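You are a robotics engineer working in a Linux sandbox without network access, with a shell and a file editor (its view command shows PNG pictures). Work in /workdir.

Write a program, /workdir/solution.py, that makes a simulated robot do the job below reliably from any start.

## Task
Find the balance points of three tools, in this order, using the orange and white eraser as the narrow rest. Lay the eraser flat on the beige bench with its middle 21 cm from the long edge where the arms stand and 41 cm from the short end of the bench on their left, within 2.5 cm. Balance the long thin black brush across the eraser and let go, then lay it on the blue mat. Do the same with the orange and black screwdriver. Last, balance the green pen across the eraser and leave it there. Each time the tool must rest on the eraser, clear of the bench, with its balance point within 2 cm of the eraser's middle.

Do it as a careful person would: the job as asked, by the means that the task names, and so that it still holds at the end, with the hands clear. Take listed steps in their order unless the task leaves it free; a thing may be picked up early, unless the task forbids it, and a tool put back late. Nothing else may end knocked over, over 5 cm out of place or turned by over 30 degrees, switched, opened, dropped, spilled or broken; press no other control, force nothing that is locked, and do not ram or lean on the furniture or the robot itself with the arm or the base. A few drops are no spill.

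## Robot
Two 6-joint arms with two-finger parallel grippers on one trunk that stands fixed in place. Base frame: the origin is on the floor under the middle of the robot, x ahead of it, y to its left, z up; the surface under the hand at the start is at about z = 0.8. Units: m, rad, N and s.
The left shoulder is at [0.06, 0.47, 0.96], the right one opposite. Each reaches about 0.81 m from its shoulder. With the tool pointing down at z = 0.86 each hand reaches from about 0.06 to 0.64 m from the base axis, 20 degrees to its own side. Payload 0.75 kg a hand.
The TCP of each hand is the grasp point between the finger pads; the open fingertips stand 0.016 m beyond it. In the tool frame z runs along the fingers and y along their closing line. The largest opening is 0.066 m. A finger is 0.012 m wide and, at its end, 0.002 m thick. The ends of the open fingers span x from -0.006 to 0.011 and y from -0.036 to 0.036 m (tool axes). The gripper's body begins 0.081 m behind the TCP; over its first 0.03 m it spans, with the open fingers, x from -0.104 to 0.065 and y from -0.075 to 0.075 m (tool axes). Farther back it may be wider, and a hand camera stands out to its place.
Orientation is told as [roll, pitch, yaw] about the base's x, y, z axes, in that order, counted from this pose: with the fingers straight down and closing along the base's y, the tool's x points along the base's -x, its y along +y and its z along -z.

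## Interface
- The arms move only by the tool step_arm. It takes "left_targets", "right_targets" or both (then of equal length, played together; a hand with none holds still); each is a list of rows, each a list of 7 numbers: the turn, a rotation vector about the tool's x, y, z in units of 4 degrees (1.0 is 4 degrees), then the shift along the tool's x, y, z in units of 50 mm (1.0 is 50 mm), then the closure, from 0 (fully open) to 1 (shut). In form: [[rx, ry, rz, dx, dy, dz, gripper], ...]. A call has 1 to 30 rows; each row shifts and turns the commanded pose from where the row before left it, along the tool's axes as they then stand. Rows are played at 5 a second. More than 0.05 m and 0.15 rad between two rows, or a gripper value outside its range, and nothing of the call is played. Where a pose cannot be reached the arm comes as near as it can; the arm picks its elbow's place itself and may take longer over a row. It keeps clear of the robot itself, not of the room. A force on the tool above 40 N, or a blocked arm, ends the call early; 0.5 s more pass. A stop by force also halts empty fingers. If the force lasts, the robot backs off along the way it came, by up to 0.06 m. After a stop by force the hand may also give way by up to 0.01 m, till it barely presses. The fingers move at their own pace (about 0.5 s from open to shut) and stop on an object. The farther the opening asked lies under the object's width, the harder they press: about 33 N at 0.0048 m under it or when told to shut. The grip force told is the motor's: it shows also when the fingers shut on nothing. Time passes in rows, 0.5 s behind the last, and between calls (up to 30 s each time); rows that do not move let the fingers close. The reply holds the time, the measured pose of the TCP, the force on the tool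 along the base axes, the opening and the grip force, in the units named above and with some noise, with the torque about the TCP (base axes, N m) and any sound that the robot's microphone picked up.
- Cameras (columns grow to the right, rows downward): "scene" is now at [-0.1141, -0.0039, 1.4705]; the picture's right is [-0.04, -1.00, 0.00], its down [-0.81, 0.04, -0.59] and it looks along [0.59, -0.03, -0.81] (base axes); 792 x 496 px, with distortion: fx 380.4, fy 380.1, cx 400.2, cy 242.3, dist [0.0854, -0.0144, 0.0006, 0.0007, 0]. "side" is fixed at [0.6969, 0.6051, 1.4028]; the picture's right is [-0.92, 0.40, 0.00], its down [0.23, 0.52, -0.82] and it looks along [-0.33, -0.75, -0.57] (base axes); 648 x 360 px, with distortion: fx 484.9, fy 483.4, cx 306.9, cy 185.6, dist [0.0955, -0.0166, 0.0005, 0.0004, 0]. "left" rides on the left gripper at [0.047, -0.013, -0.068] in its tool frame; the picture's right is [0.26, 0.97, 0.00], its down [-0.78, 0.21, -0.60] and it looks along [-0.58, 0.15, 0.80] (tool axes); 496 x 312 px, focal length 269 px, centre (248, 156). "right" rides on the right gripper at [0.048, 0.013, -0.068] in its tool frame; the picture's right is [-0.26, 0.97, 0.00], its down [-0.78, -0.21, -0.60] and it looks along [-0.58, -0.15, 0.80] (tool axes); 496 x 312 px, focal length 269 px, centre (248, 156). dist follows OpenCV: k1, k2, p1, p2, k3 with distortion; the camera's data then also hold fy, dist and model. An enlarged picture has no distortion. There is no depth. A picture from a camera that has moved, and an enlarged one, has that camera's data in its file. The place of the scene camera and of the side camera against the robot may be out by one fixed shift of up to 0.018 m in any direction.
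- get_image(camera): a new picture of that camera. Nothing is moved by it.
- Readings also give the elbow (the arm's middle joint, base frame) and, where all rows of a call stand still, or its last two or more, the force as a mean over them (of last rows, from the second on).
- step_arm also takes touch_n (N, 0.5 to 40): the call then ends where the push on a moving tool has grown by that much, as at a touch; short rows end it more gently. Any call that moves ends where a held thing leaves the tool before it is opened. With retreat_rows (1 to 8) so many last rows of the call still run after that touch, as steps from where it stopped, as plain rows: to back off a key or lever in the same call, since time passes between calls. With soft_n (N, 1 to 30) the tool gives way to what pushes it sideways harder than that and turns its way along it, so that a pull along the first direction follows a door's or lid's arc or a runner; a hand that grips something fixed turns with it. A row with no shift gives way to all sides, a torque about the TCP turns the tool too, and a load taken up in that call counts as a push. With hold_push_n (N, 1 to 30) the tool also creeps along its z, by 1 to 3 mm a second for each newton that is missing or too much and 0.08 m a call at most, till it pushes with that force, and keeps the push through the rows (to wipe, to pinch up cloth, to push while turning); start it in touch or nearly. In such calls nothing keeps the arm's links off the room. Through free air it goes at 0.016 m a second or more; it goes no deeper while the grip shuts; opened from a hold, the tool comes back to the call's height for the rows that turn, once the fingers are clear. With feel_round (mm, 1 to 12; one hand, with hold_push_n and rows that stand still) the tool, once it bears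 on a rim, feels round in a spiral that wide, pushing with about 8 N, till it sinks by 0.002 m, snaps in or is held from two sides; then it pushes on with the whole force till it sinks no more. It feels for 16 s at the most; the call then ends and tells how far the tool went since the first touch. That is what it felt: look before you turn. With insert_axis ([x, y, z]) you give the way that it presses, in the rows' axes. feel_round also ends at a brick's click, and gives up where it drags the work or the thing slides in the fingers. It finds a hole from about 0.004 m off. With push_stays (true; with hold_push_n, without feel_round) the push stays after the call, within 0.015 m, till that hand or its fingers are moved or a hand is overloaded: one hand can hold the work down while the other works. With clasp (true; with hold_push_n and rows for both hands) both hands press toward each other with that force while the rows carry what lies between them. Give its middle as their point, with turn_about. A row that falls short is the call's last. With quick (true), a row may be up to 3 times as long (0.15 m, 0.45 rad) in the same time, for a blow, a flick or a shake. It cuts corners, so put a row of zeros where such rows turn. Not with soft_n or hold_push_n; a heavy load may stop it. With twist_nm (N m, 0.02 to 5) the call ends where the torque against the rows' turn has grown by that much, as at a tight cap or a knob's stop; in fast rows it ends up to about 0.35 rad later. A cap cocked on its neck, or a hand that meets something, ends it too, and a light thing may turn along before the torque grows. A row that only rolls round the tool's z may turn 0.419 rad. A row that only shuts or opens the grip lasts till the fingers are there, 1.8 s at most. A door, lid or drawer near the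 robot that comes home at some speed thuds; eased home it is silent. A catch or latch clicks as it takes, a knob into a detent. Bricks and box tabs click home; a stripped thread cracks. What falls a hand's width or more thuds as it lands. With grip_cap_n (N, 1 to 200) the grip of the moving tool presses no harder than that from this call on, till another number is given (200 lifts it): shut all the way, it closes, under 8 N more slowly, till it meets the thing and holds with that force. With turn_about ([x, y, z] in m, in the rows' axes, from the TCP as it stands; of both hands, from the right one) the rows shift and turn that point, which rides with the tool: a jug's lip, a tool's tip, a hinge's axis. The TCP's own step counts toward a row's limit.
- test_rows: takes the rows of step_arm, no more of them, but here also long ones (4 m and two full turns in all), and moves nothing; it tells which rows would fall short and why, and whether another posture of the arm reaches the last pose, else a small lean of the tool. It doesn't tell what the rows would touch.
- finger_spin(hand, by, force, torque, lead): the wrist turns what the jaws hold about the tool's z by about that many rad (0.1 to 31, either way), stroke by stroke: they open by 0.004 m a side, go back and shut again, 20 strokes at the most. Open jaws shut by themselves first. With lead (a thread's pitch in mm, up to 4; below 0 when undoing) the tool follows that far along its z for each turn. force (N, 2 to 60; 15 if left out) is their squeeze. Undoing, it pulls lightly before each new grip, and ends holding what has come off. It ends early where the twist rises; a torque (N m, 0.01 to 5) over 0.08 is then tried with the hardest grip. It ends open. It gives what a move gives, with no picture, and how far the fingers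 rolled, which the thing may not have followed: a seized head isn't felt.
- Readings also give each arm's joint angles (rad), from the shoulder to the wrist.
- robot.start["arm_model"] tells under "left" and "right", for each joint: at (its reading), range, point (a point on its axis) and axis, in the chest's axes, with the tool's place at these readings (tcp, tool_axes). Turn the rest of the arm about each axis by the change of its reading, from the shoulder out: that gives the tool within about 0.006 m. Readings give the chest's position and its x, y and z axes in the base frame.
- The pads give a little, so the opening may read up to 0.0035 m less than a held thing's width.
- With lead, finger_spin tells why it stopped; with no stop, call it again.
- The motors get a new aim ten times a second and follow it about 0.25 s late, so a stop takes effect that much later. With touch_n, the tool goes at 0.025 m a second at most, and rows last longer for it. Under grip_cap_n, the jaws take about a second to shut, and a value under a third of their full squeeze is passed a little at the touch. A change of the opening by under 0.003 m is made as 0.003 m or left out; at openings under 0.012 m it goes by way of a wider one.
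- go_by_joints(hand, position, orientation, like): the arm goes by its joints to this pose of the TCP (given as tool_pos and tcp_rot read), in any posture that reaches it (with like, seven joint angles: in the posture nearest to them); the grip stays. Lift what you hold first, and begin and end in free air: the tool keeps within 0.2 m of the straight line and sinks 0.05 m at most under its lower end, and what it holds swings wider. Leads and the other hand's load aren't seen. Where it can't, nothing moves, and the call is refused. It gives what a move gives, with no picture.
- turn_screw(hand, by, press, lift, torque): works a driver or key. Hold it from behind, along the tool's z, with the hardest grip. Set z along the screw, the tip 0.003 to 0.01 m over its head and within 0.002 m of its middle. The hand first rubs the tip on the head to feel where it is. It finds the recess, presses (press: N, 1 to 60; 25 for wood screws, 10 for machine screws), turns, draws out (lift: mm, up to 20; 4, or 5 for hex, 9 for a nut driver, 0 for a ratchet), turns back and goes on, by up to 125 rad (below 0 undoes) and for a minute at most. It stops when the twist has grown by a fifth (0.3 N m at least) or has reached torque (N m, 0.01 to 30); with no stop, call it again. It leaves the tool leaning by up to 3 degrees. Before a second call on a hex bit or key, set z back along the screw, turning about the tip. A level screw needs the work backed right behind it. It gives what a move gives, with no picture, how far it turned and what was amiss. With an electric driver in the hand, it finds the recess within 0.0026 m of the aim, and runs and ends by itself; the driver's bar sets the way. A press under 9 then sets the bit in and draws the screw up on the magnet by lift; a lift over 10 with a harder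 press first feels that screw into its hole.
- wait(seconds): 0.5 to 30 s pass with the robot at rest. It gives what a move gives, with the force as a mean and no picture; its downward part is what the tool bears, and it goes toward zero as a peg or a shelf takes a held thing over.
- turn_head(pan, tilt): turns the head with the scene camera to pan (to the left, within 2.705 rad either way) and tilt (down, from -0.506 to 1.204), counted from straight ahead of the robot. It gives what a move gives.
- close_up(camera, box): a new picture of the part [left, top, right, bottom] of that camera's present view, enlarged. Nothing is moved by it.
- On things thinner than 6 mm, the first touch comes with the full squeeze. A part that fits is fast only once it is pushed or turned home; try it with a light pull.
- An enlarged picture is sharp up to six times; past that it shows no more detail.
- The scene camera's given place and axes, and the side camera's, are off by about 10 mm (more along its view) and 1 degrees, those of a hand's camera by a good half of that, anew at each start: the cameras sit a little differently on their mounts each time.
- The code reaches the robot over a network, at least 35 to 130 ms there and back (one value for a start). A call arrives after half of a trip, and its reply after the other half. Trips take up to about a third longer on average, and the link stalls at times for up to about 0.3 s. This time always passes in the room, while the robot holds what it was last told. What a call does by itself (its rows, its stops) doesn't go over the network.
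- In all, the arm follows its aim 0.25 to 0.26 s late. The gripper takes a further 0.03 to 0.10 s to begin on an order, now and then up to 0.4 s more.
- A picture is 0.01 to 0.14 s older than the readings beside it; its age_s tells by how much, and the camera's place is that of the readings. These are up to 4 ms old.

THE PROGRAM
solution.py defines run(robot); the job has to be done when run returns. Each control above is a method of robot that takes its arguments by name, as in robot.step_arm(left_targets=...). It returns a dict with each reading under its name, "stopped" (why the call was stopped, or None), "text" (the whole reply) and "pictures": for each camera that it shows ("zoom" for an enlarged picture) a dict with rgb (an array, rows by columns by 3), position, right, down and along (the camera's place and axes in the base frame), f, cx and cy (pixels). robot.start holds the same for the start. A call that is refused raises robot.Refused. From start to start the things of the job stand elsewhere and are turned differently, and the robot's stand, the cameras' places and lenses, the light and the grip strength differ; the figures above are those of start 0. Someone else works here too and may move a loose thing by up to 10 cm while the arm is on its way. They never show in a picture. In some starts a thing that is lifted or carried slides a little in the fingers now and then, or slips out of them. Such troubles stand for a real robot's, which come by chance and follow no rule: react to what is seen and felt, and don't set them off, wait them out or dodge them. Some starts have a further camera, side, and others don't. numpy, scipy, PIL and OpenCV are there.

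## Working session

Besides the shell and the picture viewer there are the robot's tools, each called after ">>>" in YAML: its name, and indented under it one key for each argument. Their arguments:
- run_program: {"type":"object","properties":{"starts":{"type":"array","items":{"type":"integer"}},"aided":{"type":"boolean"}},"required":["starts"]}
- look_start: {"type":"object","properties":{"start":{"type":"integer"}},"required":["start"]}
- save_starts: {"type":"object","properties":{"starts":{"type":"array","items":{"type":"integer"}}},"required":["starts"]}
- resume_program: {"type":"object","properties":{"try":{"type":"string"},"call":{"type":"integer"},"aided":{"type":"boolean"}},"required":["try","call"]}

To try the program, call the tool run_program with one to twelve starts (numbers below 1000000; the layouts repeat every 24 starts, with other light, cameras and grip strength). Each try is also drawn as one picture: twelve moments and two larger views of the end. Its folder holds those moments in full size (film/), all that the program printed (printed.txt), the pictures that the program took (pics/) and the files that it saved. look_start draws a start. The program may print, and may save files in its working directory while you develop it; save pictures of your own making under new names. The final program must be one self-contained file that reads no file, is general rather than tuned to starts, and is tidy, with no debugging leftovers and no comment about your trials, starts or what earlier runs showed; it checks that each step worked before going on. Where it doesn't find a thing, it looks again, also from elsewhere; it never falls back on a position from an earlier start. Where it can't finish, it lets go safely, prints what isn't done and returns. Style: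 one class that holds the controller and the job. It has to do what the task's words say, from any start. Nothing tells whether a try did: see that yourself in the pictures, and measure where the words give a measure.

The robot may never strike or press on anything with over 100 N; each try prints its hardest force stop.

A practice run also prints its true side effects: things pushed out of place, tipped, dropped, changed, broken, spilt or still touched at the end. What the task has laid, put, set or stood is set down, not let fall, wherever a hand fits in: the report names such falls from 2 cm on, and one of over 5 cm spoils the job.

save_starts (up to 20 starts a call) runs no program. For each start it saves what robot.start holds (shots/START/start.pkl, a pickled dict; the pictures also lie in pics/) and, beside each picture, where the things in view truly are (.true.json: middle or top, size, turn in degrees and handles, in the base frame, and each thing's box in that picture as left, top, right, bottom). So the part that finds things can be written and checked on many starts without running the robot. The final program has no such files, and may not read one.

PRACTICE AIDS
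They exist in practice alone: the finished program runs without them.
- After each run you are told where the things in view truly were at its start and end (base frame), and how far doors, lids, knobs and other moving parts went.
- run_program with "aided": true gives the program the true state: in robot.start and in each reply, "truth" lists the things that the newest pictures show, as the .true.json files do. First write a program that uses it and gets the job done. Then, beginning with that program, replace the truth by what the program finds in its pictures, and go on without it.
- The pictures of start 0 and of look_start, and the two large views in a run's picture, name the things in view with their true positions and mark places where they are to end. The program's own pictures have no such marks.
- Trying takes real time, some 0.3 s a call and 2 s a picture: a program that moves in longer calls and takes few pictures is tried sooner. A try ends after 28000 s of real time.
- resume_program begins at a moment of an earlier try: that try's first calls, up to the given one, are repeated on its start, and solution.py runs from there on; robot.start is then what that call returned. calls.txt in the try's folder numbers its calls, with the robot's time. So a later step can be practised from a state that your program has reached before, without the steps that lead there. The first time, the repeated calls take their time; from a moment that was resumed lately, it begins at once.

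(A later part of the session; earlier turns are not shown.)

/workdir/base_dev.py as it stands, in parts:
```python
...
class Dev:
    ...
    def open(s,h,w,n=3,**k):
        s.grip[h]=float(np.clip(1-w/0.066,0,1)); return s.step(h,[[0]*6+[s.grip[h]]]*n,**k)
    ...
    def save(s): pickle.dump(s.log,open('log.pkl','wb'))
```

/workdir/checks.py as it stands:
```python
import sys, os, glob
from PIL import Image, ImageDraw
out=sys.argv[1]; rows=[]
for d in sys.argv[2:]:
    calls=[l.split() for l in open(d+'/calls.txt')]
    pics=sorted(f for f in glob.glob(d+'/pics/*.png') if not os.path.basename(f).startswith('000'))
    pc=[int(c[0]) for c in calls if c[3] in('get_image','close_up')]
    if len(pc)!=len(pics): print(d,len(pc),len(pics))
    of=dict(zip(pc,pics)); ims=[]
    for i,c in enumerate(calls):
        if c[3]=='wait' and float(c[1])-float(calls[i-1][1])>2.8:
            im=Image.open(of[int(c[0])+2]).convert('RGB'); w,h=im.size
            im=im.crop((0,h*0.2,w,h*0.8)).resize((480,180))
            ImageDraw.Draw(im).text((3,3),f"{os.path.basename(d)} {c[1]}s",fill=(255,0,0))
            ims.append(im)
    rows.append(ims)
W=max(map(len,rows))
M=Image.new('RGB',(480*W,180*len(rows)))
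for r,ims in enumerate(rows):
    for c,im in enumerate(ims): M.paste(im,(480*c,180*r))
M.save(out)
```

View /workdir/chk026.png

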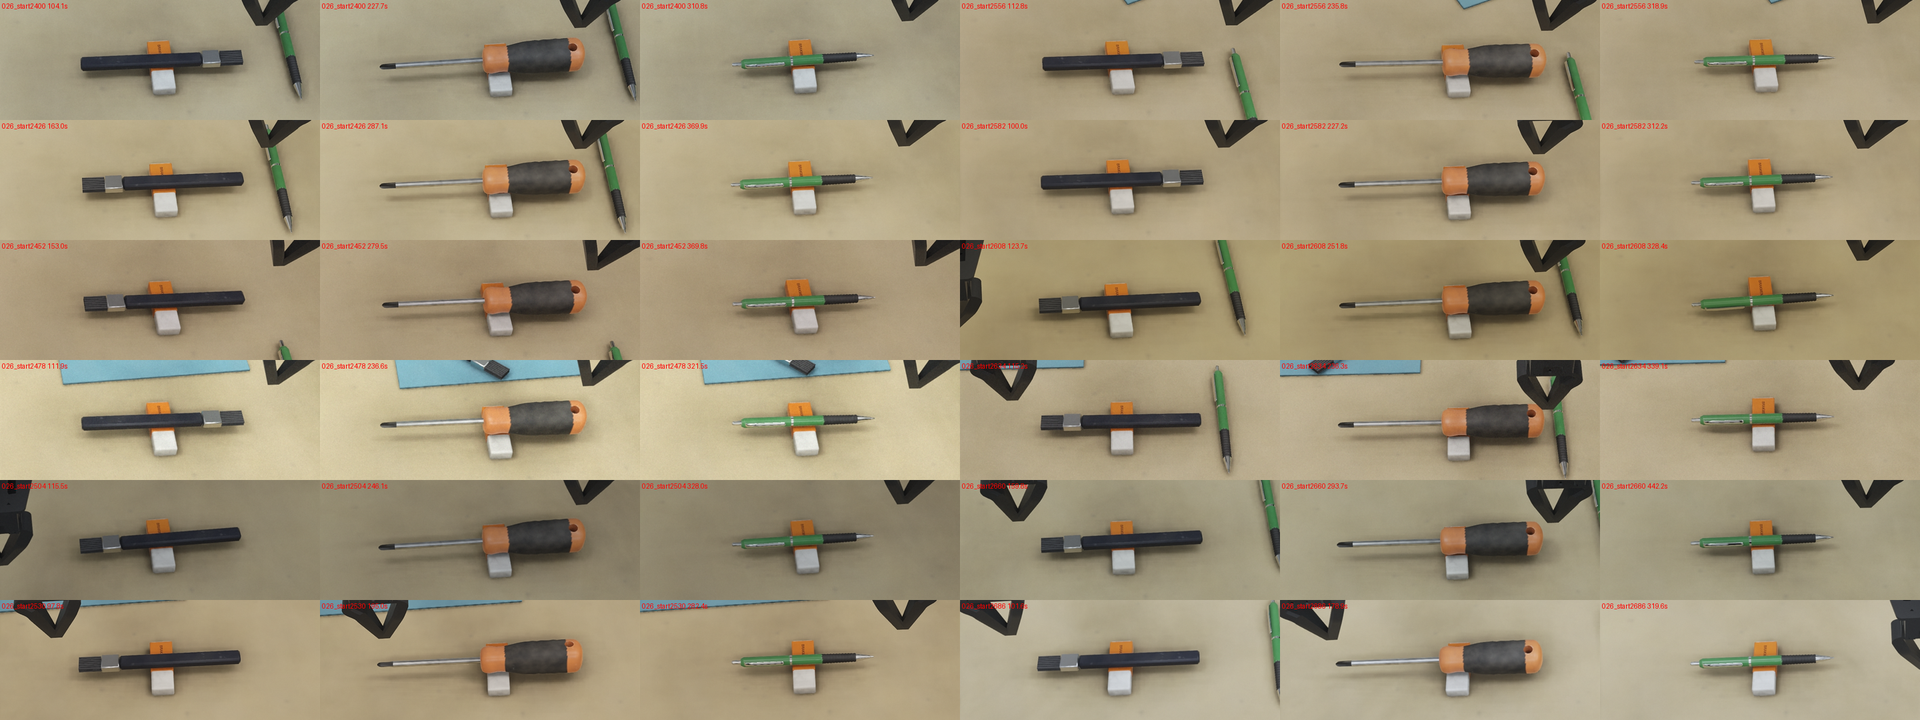

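>>> run_program:
  starts: [4801,4827,4853,4879,4905,4931,4957,4983,5009,5035,5061,5087]

```text
start 4801: the program ran to its end; ended at 346 s after 282 calls; force stops 0; side effects: none; picture: runs/027_start4801/film.png
truly, at the start (base frame, m): eraser middle [0.348, -0.079, 0.806], turned -180.0 degrees; test bench top [0.61, -0.6, 0.8], turned -180.0 degrees; flux brush middle [0.36, 0.01, 0.804], turned -180.0 degrees; rework mat top [0.624, -0.1, 0.802], turned 153.0 degrees; cross screwdriver middle [0.4, 0.247, 0.815], turned -180.0 degrees; pen middle [0.277, -0.381, 0.805], turned -180.0 degrees; rework mat middle [0.624, -0.1, 0.801], turned 153.0 degrees; small board tray middle [0.612, -0.525, 0.832], turned 180.0 degrees
truly, at the end (base frame, m): eraser middle [0.42, -0.149, 0.806], turned -180.0 degrees; test bench top [0.61, -0.6, 0.8], turned -180.0 degrees; flux brush middle [0.639, -0.138, 0.807], turned -162.0 degrees; rework mat top [0.624, -0.1, 0.802], turned 153.0 degrees; cross screwdriver middle [0.597, -0.085, 0.818], turned 18.0 degrees; pen middle [0.42, -0.148, 0.817], turned -90.0 degrees; small board tray middle [0.612, -0.525, 0.832], turned 180.0 degrees
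truly, parts that move: tray clamp air switch turns from 0 (shut) to 90 (open) degrees: 0 at the start, 0 to 0 on the way, 0 at the end
The brush balances 81 mm from its tip.
The screwdriver balances 118 mm from its tip.
The pen balances 70 mm from its tip.
Done: the brush and the screwdriver lie on the mat, and the pen is balanced.

start 4827: the program ran to its end; ended at 375 s after 318 calls; force stops 0; side effects: none; picture: runs/027_start4827/film.png
truly, at the start (base frame, m): eraser middle [0.368, -0.057, 0.806], turned 180.0 degrees; test bench top [0.61, -0.55, 0.8], turned 180.0 degrees; flux brush middle [0.306, 0.007, 0.804], turned 180.0 degrees; rework mat top [0.584, -0.167, 0.802], turned -87.0 degrees; cross screwdriver middle [0.442, 0.086, 0.815], turned 180.0 degrees; pen middle [0.396, -0.323, 0.805], turned 180.0 degrees; small board tray middle [0.612, -0.475, 0.832], turned 180.0 degrees; rework mat middle [0.584, -0.167, 0.801], turned -87.0 degrees
truly, at the end (base frame, m): eraser middle [0.419, -0.097, 0.806], turned -180.0 degrees; test bench top [0.61, -0.55, 0.8], turned 180.0 degrees; flux brush middle [0.615, -0.195, 0.807], turned -118.0 degrees; rework mat top [0.584, -0.167, 0.802], turned -87.0 degrees; cross screwdriver middle [0.512, -0.172, 0.818], turned 93.0 degrees; pen middle [0.416, -0.097, 0.817], turned -90.0 degrees; small board tray middle [0.612, -0.475, 0.832], turned 180.0 degrees
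truly, parts that move: near tester start button slides from 0 (shut) to 4 (open) mm: -0 at the start, -0 to -0 on the way, -0 at the end; tray clamp air switch turns from 0 (shut) to 90 (open) degrees: 0 at the start, 0 to 0 on the way, 0 at the end; main switch turns from 0 (shut) to 90 (open) degrees: 90 at the start, 90 to 90 on the way, 90 at the end
The brush balances 80 mm from its tip.
Setback: the right arm stopped: stopped in row 6 (right hand): the held thing left the tool; the commanded pose is now the measured one.
Setback: the screwdriver isn't in the fingers.
The screwdriver balances 120 mm from its tip.
The pen balances 71 mm from its tip.
Done: the brush and the screwdriver lie on the mat, and the pen is balanced.

start 4853: the program ran to its end; ended at 359 s after 318 calls; force stops 0; side effects: none; picture: runs/027_start4853/film.png
truly, at the start (base frame, m): eraser middle [0.278, -0.068, 0.806], turned 180.0 degrees; test bench top [0.61, -0.55, 0.8], turned 180.0 degrees; flux brush middle [0.302, 0.03, 0.804], turned 180.0 degrees; rework mat top [0.611, -0.197, 0.802], turned -1.0 degrees; cross screwdriver middle [0.407, 0.259, 0.815], turned 180.0 degrees; pen middle [0.365, -0.187, 0.805], turned 180.0 degrees; rework mat middle [0.611, -0.197, 0.801], turned -1.0 degrees; small board tray middle [0.612, -0.475, 0.832], turned 180.0 degrees
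truly, at the end (base frame, m): eraser middle [0.418, -0.099, 0.806], turned 180.0 degrees; test bench top [0.61, -0.55, 0.8], turned 180.0 degrees; flux brush middle [0.571, -0.166, 0.807], turned -151.0 degrees; rework mat top [0.611, -0.197, 0.802], turned -1.0 degrees; cross screwdriver middle [0.6, -0.216, 0.818], turned 30.0 degrees; pen middle [0.416, -0.099, 0.817], turned -90.0 degrees; near tester start button middle [0.502, -0.882, 0.931], slid to -0.0 (shut 0.0, open 0.004); small board tray middle [0.612, -0.475, 0.832], turned 180.0 degrees
truly, parts that move: tray clamp air switch turns from 0 (shut) to 90 (open) degrees: 0 at the start, 0 to 0 on the way, 0 at the end; main switch turns from 0 (shut) to 90 (open) degrees: 90 at the start, 90 to 90 on the way, 90 at the end; near tester start button slides from 0 (shut) to 4 (open) mm: -0 at the start, -0 to -0 on the way, -0 at the end
Setback: the eraser isn't where it was.
The brush balances 81 mm from its tip.
The screwdriver balances 120 mm from its tip.
The pen balances 71 mm from its tip.
Done: the brush and the screwdriver lie on the mat, and the pen is balanced.

start 4879: the program ran to its end; ended at 322 s after 266 calls; force stops 0; side effects: none; picture: runs/027_start4879/film.png
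truly, at the start (base frame, m): eraser middle [0.251, 0.009, 0.806], turned 180.0 degrees; test bench top [0.61, -0.55, 0.8], turned 180.0 degrees; flux brush middle [0.279, -0.043, 0.804], turned 180.0 degrees; rework mat top [0.624, -0.127, 0.802], turned 113.0 degrees; cross screwdriver middle [0.523, 0.19, 0.815], turned 180.0 degrees; pen middle [0.299, -0.336, 0.805], turned 180.0 degrees; rework mat middle [0.624, -0.127, 0.801], turned 113.0 degrees; small board tray middle [0.612, -0.475, 0.832], turned 180.0 degrees
truly, at the end (base frame, m): eraser middle [0.417, -0.101, 0.806], turned 180.0 degrees; test bench top [0.61, -0.55, 0.8], turned 180.0 degrees; flux brush middle [0.573, -0.083, 0.807], turned -112.0 degrees; rework mat top [0.624, -0.127, 0.802], turned 113.0 degrees; cross screwdriver middle [0.623, -0.126, 0.818], turned 69.0 degrees; pen middle [0.415, -0.1, 0.817], turned -90.0 degrees; small board tray middle [0.612, -0.475, 0.832], turned 180.0 degrees; near tester start button middle [0.502, -0.882, 0.931], slid to -0.0 (shut 0.0, open 0.004)
truly, parts that move: near tester start button slides from 0 (shut) to 4 (open) mm: -0 at the start, -0 to -0 on the way, -0 at the end; spray bottle trigger turns from 0 (shut) to 20 (open) degrees: -0 at the start, -0 to -0 on the way, -0 at the end; tray clamp air switch turns from 0 (shut) to 90 (open) degrees: 0 at the start, 0 to 0 on the way, 0 at the end
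The brush balances 81 mm from its tip.
The screwdriver balances 119 mm from its tip.
The pen balances 70 mm from its tip.
Done: the brush and the screwdriver lie on the mat, and the pen is balanced.

start 4905: the program ran to its end; ended at 312 s after 272 calls; force stops 0; side effects: none; picture: runs/027_start4905/film.png
truly, at the start (base frame, m): eraser middle [0.265, -0.104, 0.806], turned 180.0 degrees; test bench top [0.61, -0.65, 0.8], turned 180.0 degrees; flux brush middle [0.451, -0.008, 0.804], turned 180.0 degrees; rework mat top [0.661, -0.164, 0.802], turned 89.0 degrees; cross screwdriver middle [0.376, 0.115, 0.815], turned 180.0 degrees; pen middle [0.464, -0.422, 0.805], turned 180.0 degrees; small board tray middle [0.612, -0.575, 0.832], turned 180.0 degrees; rework mat middle [0.661, -0.164, 0.801], turned 89.0 degrees
truly, at the end (base frame, m): eraser middle [0.418, -0.198, 0.806], turned 180.0 degrees; test bench top [0.61, -0.65, 0.8], turned 180.0 degrees; flux brush middle [0.63, -0.142, 0.807], turned -136.0 degrees; rework mat top [0.661, -0.164, 0.802], turned 89.0 degrees; cross screwdriver middle [0.66, -0.193, 0.818], turned 44.0 degrees; pen middle [0.416, -0.199, 0.817], turned -90.0 degrees; small board tray middle [0.612, -0.575, 0.832], turned 180.0 degrees
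truly, parts that move: tray clamp air switch turns from 0 (shut) to 90 (open) degrees: 0 at the start, 0 to 0 on the way, 0 at the end
The brush balances 81 mm from its tip.
The screwdriver balances 119 mm from its tip.
The pen balances 72 mm from its tip.
Done: the brush and the screwdriver lie on the mat, and the pen is balanced.

start 4931: the program ran to its end; ended at 429 s after 376 calls; force stops 0; side effects: none; picture: runs/027_start4931/film.png
truly, at the start (base frame, m): eraser middle [0.315, -0.142, 0.806], turned 180.0 degrees; test bench top [0.61, -0.55, 0.8], turned 180.0 degrees; flux brush middle [0.281, 0.16, 0.804], turned 180.0 degrees; rework mat top [0.621, -0.099, 0.802], turned 1.0 degrees; cross screwdriver middle [0.378, 0.09, 0.815], turned 180.0 degrees; pen middle [0.394, -0.181, 0.805], turned 180.0 degrees; rework mat middle [0.621, -0.099, 0.801], turned 1.0 degrees
truly, at the end (base frame, m): eraser middle [0.419, -0.099, 0.806], turned -180.0 degrees; test bench top [0.61, -0.55, 0.8], turned 180.0 degrees; flux brush middle [0.661, -0.137, 0.807], turned 31.0 degrees; rework mat top [0.621, -0.099, 0.802], turned 1.0 degrees; cross screwdriver middle [0.59, -0.099, 0.818], turned 47.0 degrees; pen middle [0.417, -0.1, 0.817], turned -90.0 degrees; near tester start button middle [0.502, -0.882, 0.931], slid to -0.0 (shut 0.0, open 0.004); small board tray middle [0.612, -0.475, 0.832], turned 180.0 degrees
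truly, parts that move: near tester start button slides from 0 (shut) to 4 (open) mm: -0 at the start, -0 to -0 on the way, -0 at the end; tray clamp air switch turns from 0 (shut) to 90 (open) degrees: 0 at the start, 0 to 0 on the way, 0 at the end
Setback: the brush isn't where it was.
The brush balances 82 mm from its tip.
The screwdriver balances 120 mm from its tip.
The pen balances 72 mm from its tip.
Done: the brush and the screwdriver lie on the mat, and the pen is balanced.

start 4957: the program ran to its end; ended at 332 s after 276 calls; force stops 0; side effects: none; picture: runs/027_start4957/film.png
truly, at the start (base frame, m): eraser middle [0.24, -0.125, 0.806], turned -180.0 degrees; test bench top [0.61, -0.55, 0.8], turned -180.0 degrees; flux brush middle [0.424, 0.027, 0.804], turned -180.0 degrees; rework mat top [0.728, -0.118, 0.802], turned -88.0 degrees; cross screwdriver middle [0.482, 0.269, 0.815], turned -180.0 degrees; pen middle [0.385, -0.349, 0.805], turned -180.0 degrees
truly, at the end (base frame, m): eraser middle [0.419, -0.098, 0.806], turned -180.0 degrees; test bench top [0.61, -0.55, 0.8], turned -180.0 degrees; flux brush middle [0.689, -0.108, 0.807], turned -133.0 degrees; rework mat top [0.729, -0.117, 0.802], turned -88.0 degrees; cross screwdriver middle [0.73, -0.178, 0.811], turned 31.0 degrees; pen middle [0.417, -0.1, 0.817], turned -89.0 degrees; small board tray middle [0.612, -0.475, 0.832], turned 180.0 degrees; near tester start button middle [0.502, -0.882, 0.931], slid to -0.0 (shut 0.0, open 0.004)
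truly, parts that move: tray clamp air switch turns from 0 (shut) to 90 (open) degrees: 0 at the start, 0 to 0 on the way, 0 at the end; spray bottle trigger turns from 0 (shut) to 20 (open) degrees: -0 at the start, -0 to -0 on the way, -0 at the end; main switch turns from 0 (shut) to 90 (open) degrees: 90 at the start, 90 to 90 on the way, 90 at the end; near tester start button slides from 0 (shut) to 4 (open) mm: -0 at the start, -0 to -0 on the way, -0 at the end
The brush balances 82 mm from its tip.
The screwdriver balances 119 mm from its tip.
The pen balances 72 mm from its tip.
Done: the brush and the screwdriver lie on the mat, and the pen is balanced.

start 4983: the program ran to its end; ended at 347 s after 297 calls; force stops 0; side effects: none; picture: runs/027_start4983/film.png
truly, at the start (base frame, m): eraser middle [0.333, -0.172, 0.806], turned 180.0 degrees; test bench top [0.61, -0.55, 0.8], turned 180.0 degrees; flux brush middle [0.303, 0.012, 0.804], turned 180.0 degrees; rework mat top [0.7, -0.141, 0.802], turned 114.0 degrees; cross screwdriver middle [0.297, 0.198, 0.815], turned 180.0 degrees; pen middle [0.384, -0.249, 0.805], turned 180.0 degrees
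truly, at the end (base frame, m): eraser middle [0.421, -0.1, 0.806], turned 180.0 degrees; test bench top [0.61, -0.55, 0.8], turned 180.0 degrees; flux brush middle [0.713, -0.19, 0.807], turned -156.0 degrees; rework mat top [0.7, -0.141, 0.802], turned 114.0 degrees; cross screwdriver middle [0.675, -0.086, 0.818], turned 54.0 degrees; pen middle [0.418, -0.099, 0.817], turned -90.0 degrees; small board tray middle [0.612, -0.475, 0.832], turned 180.0 degrees
truly, parts that move: tray clamp air switch turns from 0 (shut) to 90 (open) degrees: 0 at the start, 0 to 0 on the way, 0 at the end; main switch turns from 0 (shut) to 90 (open) degrees: 90 at the start, 90 to 90 on the way, 90 at the end
The brush balances 81 mm from its tip.
Setback: the screwdriver isn't where it was.
The screwdriver balances 119 mm from its tip.
The pen balances 71 mm from its tip.
Done: the brush and the screwdriver lie on the mat, and the pen is balanced.

start 5009: the program ran to its end; ended at 320 s after 277 calls; force stops 0; side effects: none; picture: runs/027_start5009/film.png
truly, at the start (base frame, m): eraser middle [0.325, -0.071, 0.806], turned -180.0 degrees; test bench top [0.61, -0.5, 0.8], turned -180.0 degrees; flux brush middle [0.306, 0.064, 0.804], turned -180.0 degrees; rework mat top [0.662, -0.12, 0.802], turned -165.0 degrees; cross screwdriver middle [0.393, 0.165, 0.815], turned -180.0 degrees; pen middle [0.364, -0.218, 0.805], turned -180.0 degrees; rework mat middle [0.662, -0.12, 0.801], turned -165.0 degrees; sponge middle [0.78, 0.28, 0.816]
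truly, at the end (base frame, m): eraser middle [0.418, -0.049, 0.806], turned 180.0 degrees; test bench top [0.61, -0.5, 0.8], turned -180.0 degrees; flux brush middle [0.631, -0.118, 0.807], turned 29.0 degrees; rework mat top [0.662, -0.12, 0.802], turned -166.0 degrees; cross screwdriver middle [0.673, -0.158, 0.818], turned 29.0 degrees; pen middle [0.416, -0.048, 0.817], turned -91.0 degrees; near tester reset button middle [0.502, -0.878, 0.931], slid to -0.0 (shut 0.0, open 0.004); near tester power switch middle [0.566, -0.823, 0.936], turned to 90.0 degrees (shut 0.0, open 90.0); small board tray middle [0.612, -0.425, 0.832], turned 180.0 degrees
truly, parts that move: near tester power switch turns from 0 (shut) to 90 (open) degrees: 90 at the start, 90 to 90 on the way, 90 at the end; tray clamp air switch turns from 0 (shut) to 90 (open) degrees: 0 at the start, 0 to 0 on the way, 0 at the end; main switch turns from 0 (shut) to 90 (open) degrees: 90 at the start, 90 to 90 on the way, 90 at the end; near tester reset button slides from 0 (shut) to 4 (open) mm: -0 at the start, -0 to -0 on the way, -0 at the end
The brush balances 79 mm from its tip.
The screwdriver balances 120 mm from its tip.
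The pen balances 71 mm from its tip.
Done: the brush and the screwdriver lie on the mat, and the pen is balanced.

start 5035: the program ran to its end; ended at 371 s after 328 calls; force stops 0; side effects: none; picture: runs/027_start5035/film.png
truly, at the start (base frame, m): eraser middle [0.33, 0.148, 0.806], turned -180.0 degrees; test bench top [0.61, -0.35, 0.8], turned -180.0 degrees; flux brush middle [0.325, 0.239, 0.804], turned -180.0 degrees; rework mat top [0.66, 0.136, 0.802], turned 106.0 degrees; cross screwdriver middle [0.414, 0.339, 0.815], turned -180.0 degrees; pen middle [0.411, -0.115, 0.805], turned -180.0 degrees; small board tray middle [0.612, -0.275, 0.832], turned 180.0 degrees; rework mat middle [0.66, 0.136, 0.801], turned 106.0 degrees
truly, at the end (base frame, m): eraser middle [0.417, 0.102, 0.806], turned 179.0 degrees; test bench top [0.61, -0.35, 0.8], turned -180.0 degrees; flux brush middle [0.638, 0.107, 0.807], turned 151.0 degrees; rework mat top [0.66, 0.136, 0.802], turned 106.0 degrees; cross screwdriver middle [0.653, 0.166, 0.818], turned -29.0 degrees; pen middle [0.415, 0.102, 0.816], turned -91.0 degrees; near tester start button middle [0.502, -0.682, 0.931], slid to -0.0 (shut 0.0, open 0.004); near tester reset button middle [0.502, -0.728, 0.931], slid to -0.0 (shut 0.0, open 0.004); near tester power switch middle [0.566, -0.673, 0.936], turned to 90.0 degrees (shut 0.0, open 90.0)
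truly, parts that move: near tester start button slides from 0 (shut) to 4 (open) mm: -0 at the start, -0 to -0 on the way, -0 at the end; near tester reset button slides from 0 (shut) to 4 (open) mm: -0 at the start, -0 to -0 on the way, -0 at the end; near tester power switch turns from 0 (shut) to 90 (open) degrees: 90 at the start, 90 to 90 on the way, 90 at the end; tray clamp air switch turns from 0 (shut) to 90 (open) degrees: 0 at the start, 0 to 0 on the way, 0 at the end; spray bottle trigger turns from 0 (shut) to 20 (open) degrees: -0 at the start, -0 to -0 on the way, -0 at the end
The brush balances 81 mm from its tip.
The screwdriver balances 120 mm from its tip.
The pen balances 71 mm from its tip.
Done: the brush and the screwdriver lie on the mat, and the pen is balanced.

start 5061: the program ran to its end; ended at 354 s after 287 calls; force stops 0; side effects: none; picture: runs/027_start5061/film.png
truly, at the start (base frame, m): eraser middle [0.379, -0.25, 0.806], turned 180.0 degrees; test bench top [0.61, -0.55, 0.8], turned 180.0 degrees; flux brush middle [0.342, -0.033, 0.804], turned 180.0 degrees; rework mat top [0.721, -0.15, 0.802], turned 3.0 degrees; cross screwdriver middle [0.519, 0.16, 0.815], turned 180.0 degrees; pen middle [0.332, -0.29, 0.805], turned 180.0 degrees; small board tray middle [0.612, -0.475, 0.832], turned 180.0 degrees
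truly, at the end (base frame, m): eraser middle [0.419, -0.099, 0.806], turned 179.0 degrees; test bench top [0.61, -0.55, 0.8], turned 180.0 degrees; flux brush middle [0.683, -0.151, 0.807], turned -163.0 degrees; rework mat top [0.721, -0.15, 0.802], turned 3.0 degrees; cross screwdriver middle [0.712, -0.2, 0.818], turned 18.0 degrees; pen middle [0.415, -0.095, 0.816], turned -90.0 degrees; small board tray middle [0.612, -0.475, 0.832], turned 180.0 degrees; near tester start button middle [0.502, -0.882, 0.931], slid to -0.0 (shut 0.0, open 0.004)
truly, parts that move: tray clamp air switch turns from 0 (shut) to 90 (open) degrees: 0 at the start, 0 to 0 on the way, 0 at the end; main switch turns from 0 (shut) to 90 (open) degrees: 90 at the start, 90 to 90 on the way, 90 at the end; spray bottle trigger turns from 0 (shut) to 20 (open) degrees: -0 at the start, -0 to -0 on the way, -0 at the end; near tester start button slides from 0 (shut) to 4 (open) mm: -0 at the start, -0 to -0 on the way, -0 at the end
The brush balances 80 mm from its tip.
The screwdriver balances 118 mm from its tip.
The pen balances 67 mm from its tip.
Done: the brush and the screwdriver lie on the mat, and the pen is balanced.

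start 5087: the program ran to its end; ended at 334 s after 274 calls; force stops 0; side effects: none; picture: runs/027_start5087/film.png
truly, at the start (base frame, m): eraser middle [0.313, -0.228, 0.806], turned 180.0 degrees; test bench top [0.61, -0.65, 0.8], turned 180.0 degrees; flux brush middle [0.547, -0.029, 0.804], turned 180.0 degrees; rework mat top [0.751, -0.198, 0.802], turned -25.0 degrees; cross screwdriver middle [0.53, 0.039, 0.815], turned 180.0 degrees; pen middle [0.425, -0.302, 0.805], turned 180.0 degrees; small board tray middle [0.612, -0.575, 0.832], turned 180.0 degrees
truly, at the end (base frame, m): eraser middle [0.418, -0.199, 0.806], turned 180.0 degrees; test bench top [0.61, -0.65, 0.8], turned 180.0 degrees; flux brush middle [0.684, -0.2, 0.807], turned -160.0 degrees; rework mat top [0.751, -0.198, 0.802], turned -25.0 degrees; cross screwdriver middle [0.774, -0.218, 0.818], turned 20.0 degrees; pen middle [0.414, -0.2, 0.817], turned -90.0 degrees; small board tray middle [0.612, -0.575, 0.832], turned 180.0 degrees
truly, parts that move: tray clamp air switch turns from 0 (shut) to 90 (open) degrees: 0 at the start, 0 to 0 on the way, 0 at the end; spray bottle trigger turns from 0 (shut) to 20 (open) degrees: -0 at the start, -0 to -0 on the way, -0 at the end; main switch turns from 0 (shut) to 90 (open) degrees: 90 at the start, 90 to 90 on the way, 90 at the end
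The brush balances 81 mm from its tip.
The screwdriver balances 118 mm from its tip.
The pen balances 72 mm from its tip.
Done: the brush and the screwdriver lie on the mat, and the pen is balanced.
```

```bash
cd /workdir && python checks.py a.png runs/027_start{4801,4827,4853,4879,4905,4931} && python checks.py b.png runs/027_start{4957,4983,5009,5035,5061,5087} && python - <<'E'
from PIL import Image
a,b=Image.open('a.png'),Image.open('b.png'); M=Image.new('RGB',(a.width+b.width,a.height)); M.paste(a,(0,0)); M.paste(b,(a.width,0)); M.resize((M.width*2//3,M.height*2//3),Image.LANCZOS).save('chk027.png')
E
cmp solution.py final_026.py && cmp solution.py runs/027_start5087/solution.py && echo same; grep -l Setback runs/02[67]_*/printed.txt
```

```text
same
runs/026_start2530/printed.txt
runs/027_start4827/printed.txt
runs/027_start4853/printed.txt
runs/027_start4931/printed.txt
runs/027_start4983/printed.txt
```

View /workdir/chk027.png

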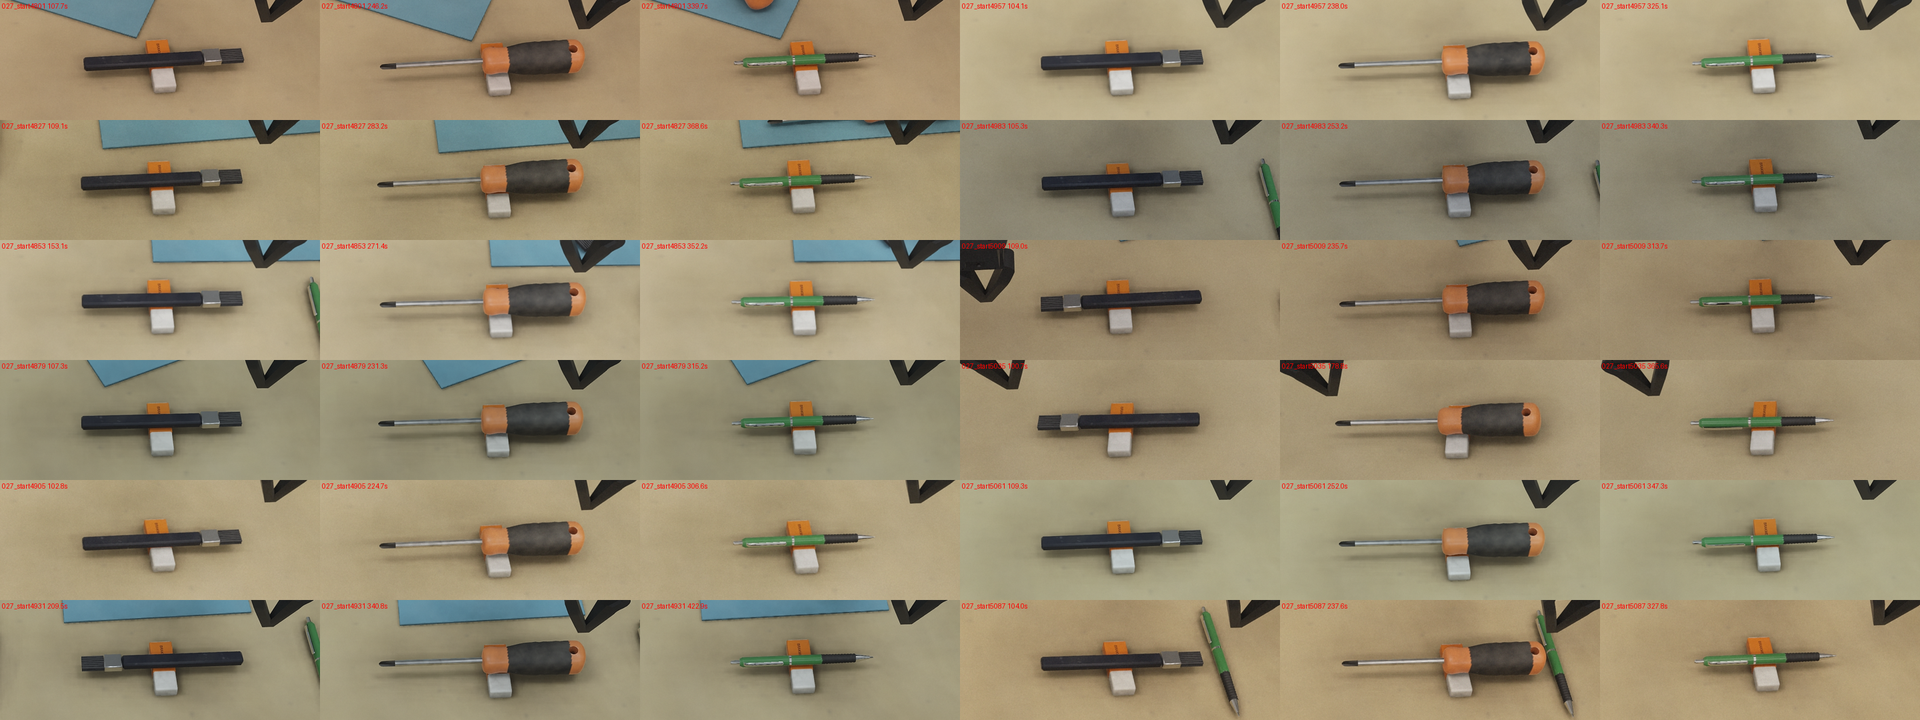

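View /workdir/runs/027_start4827/film.png

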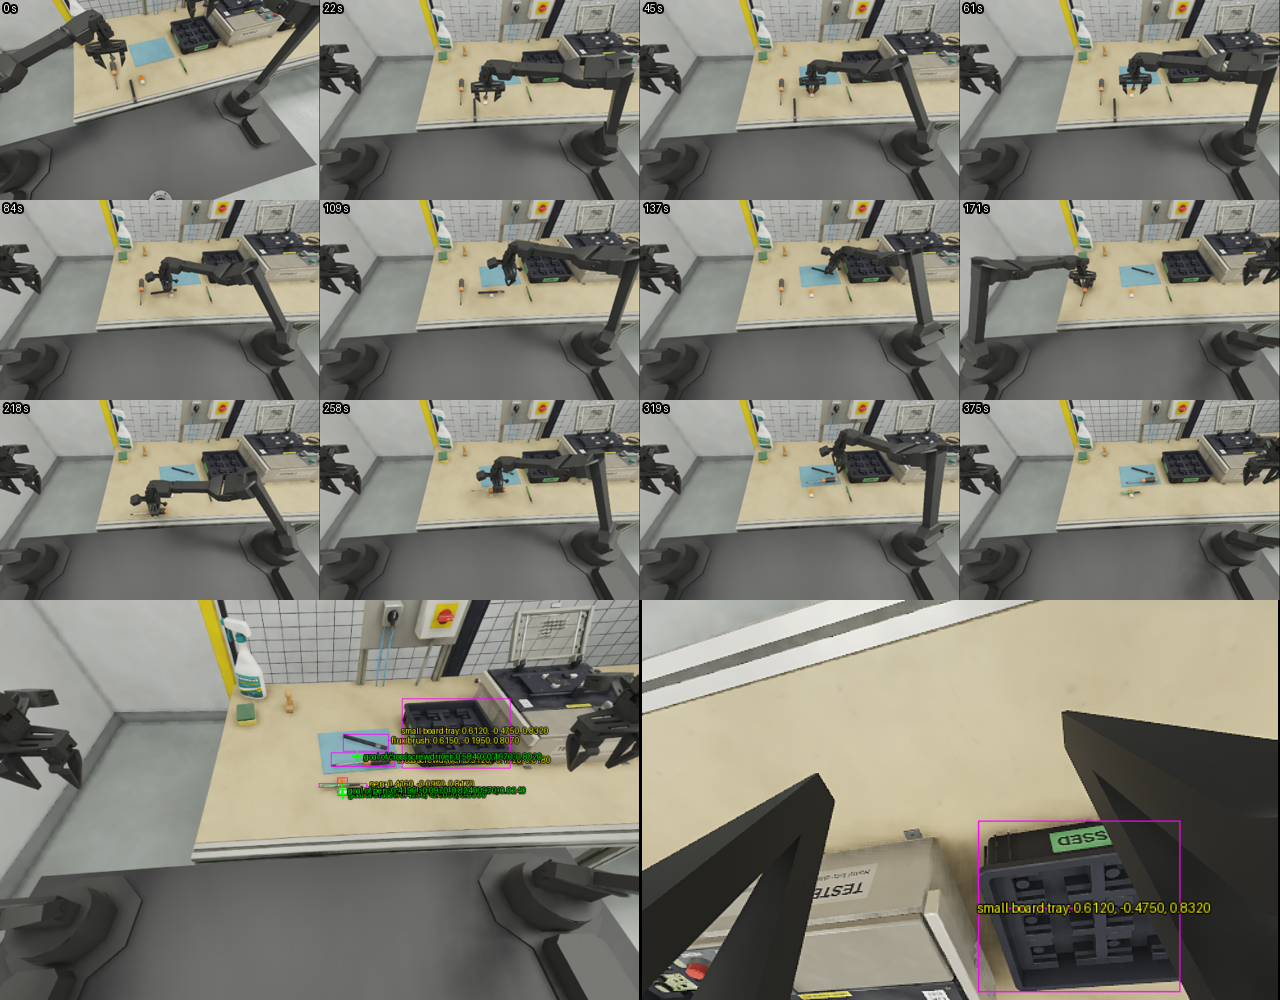

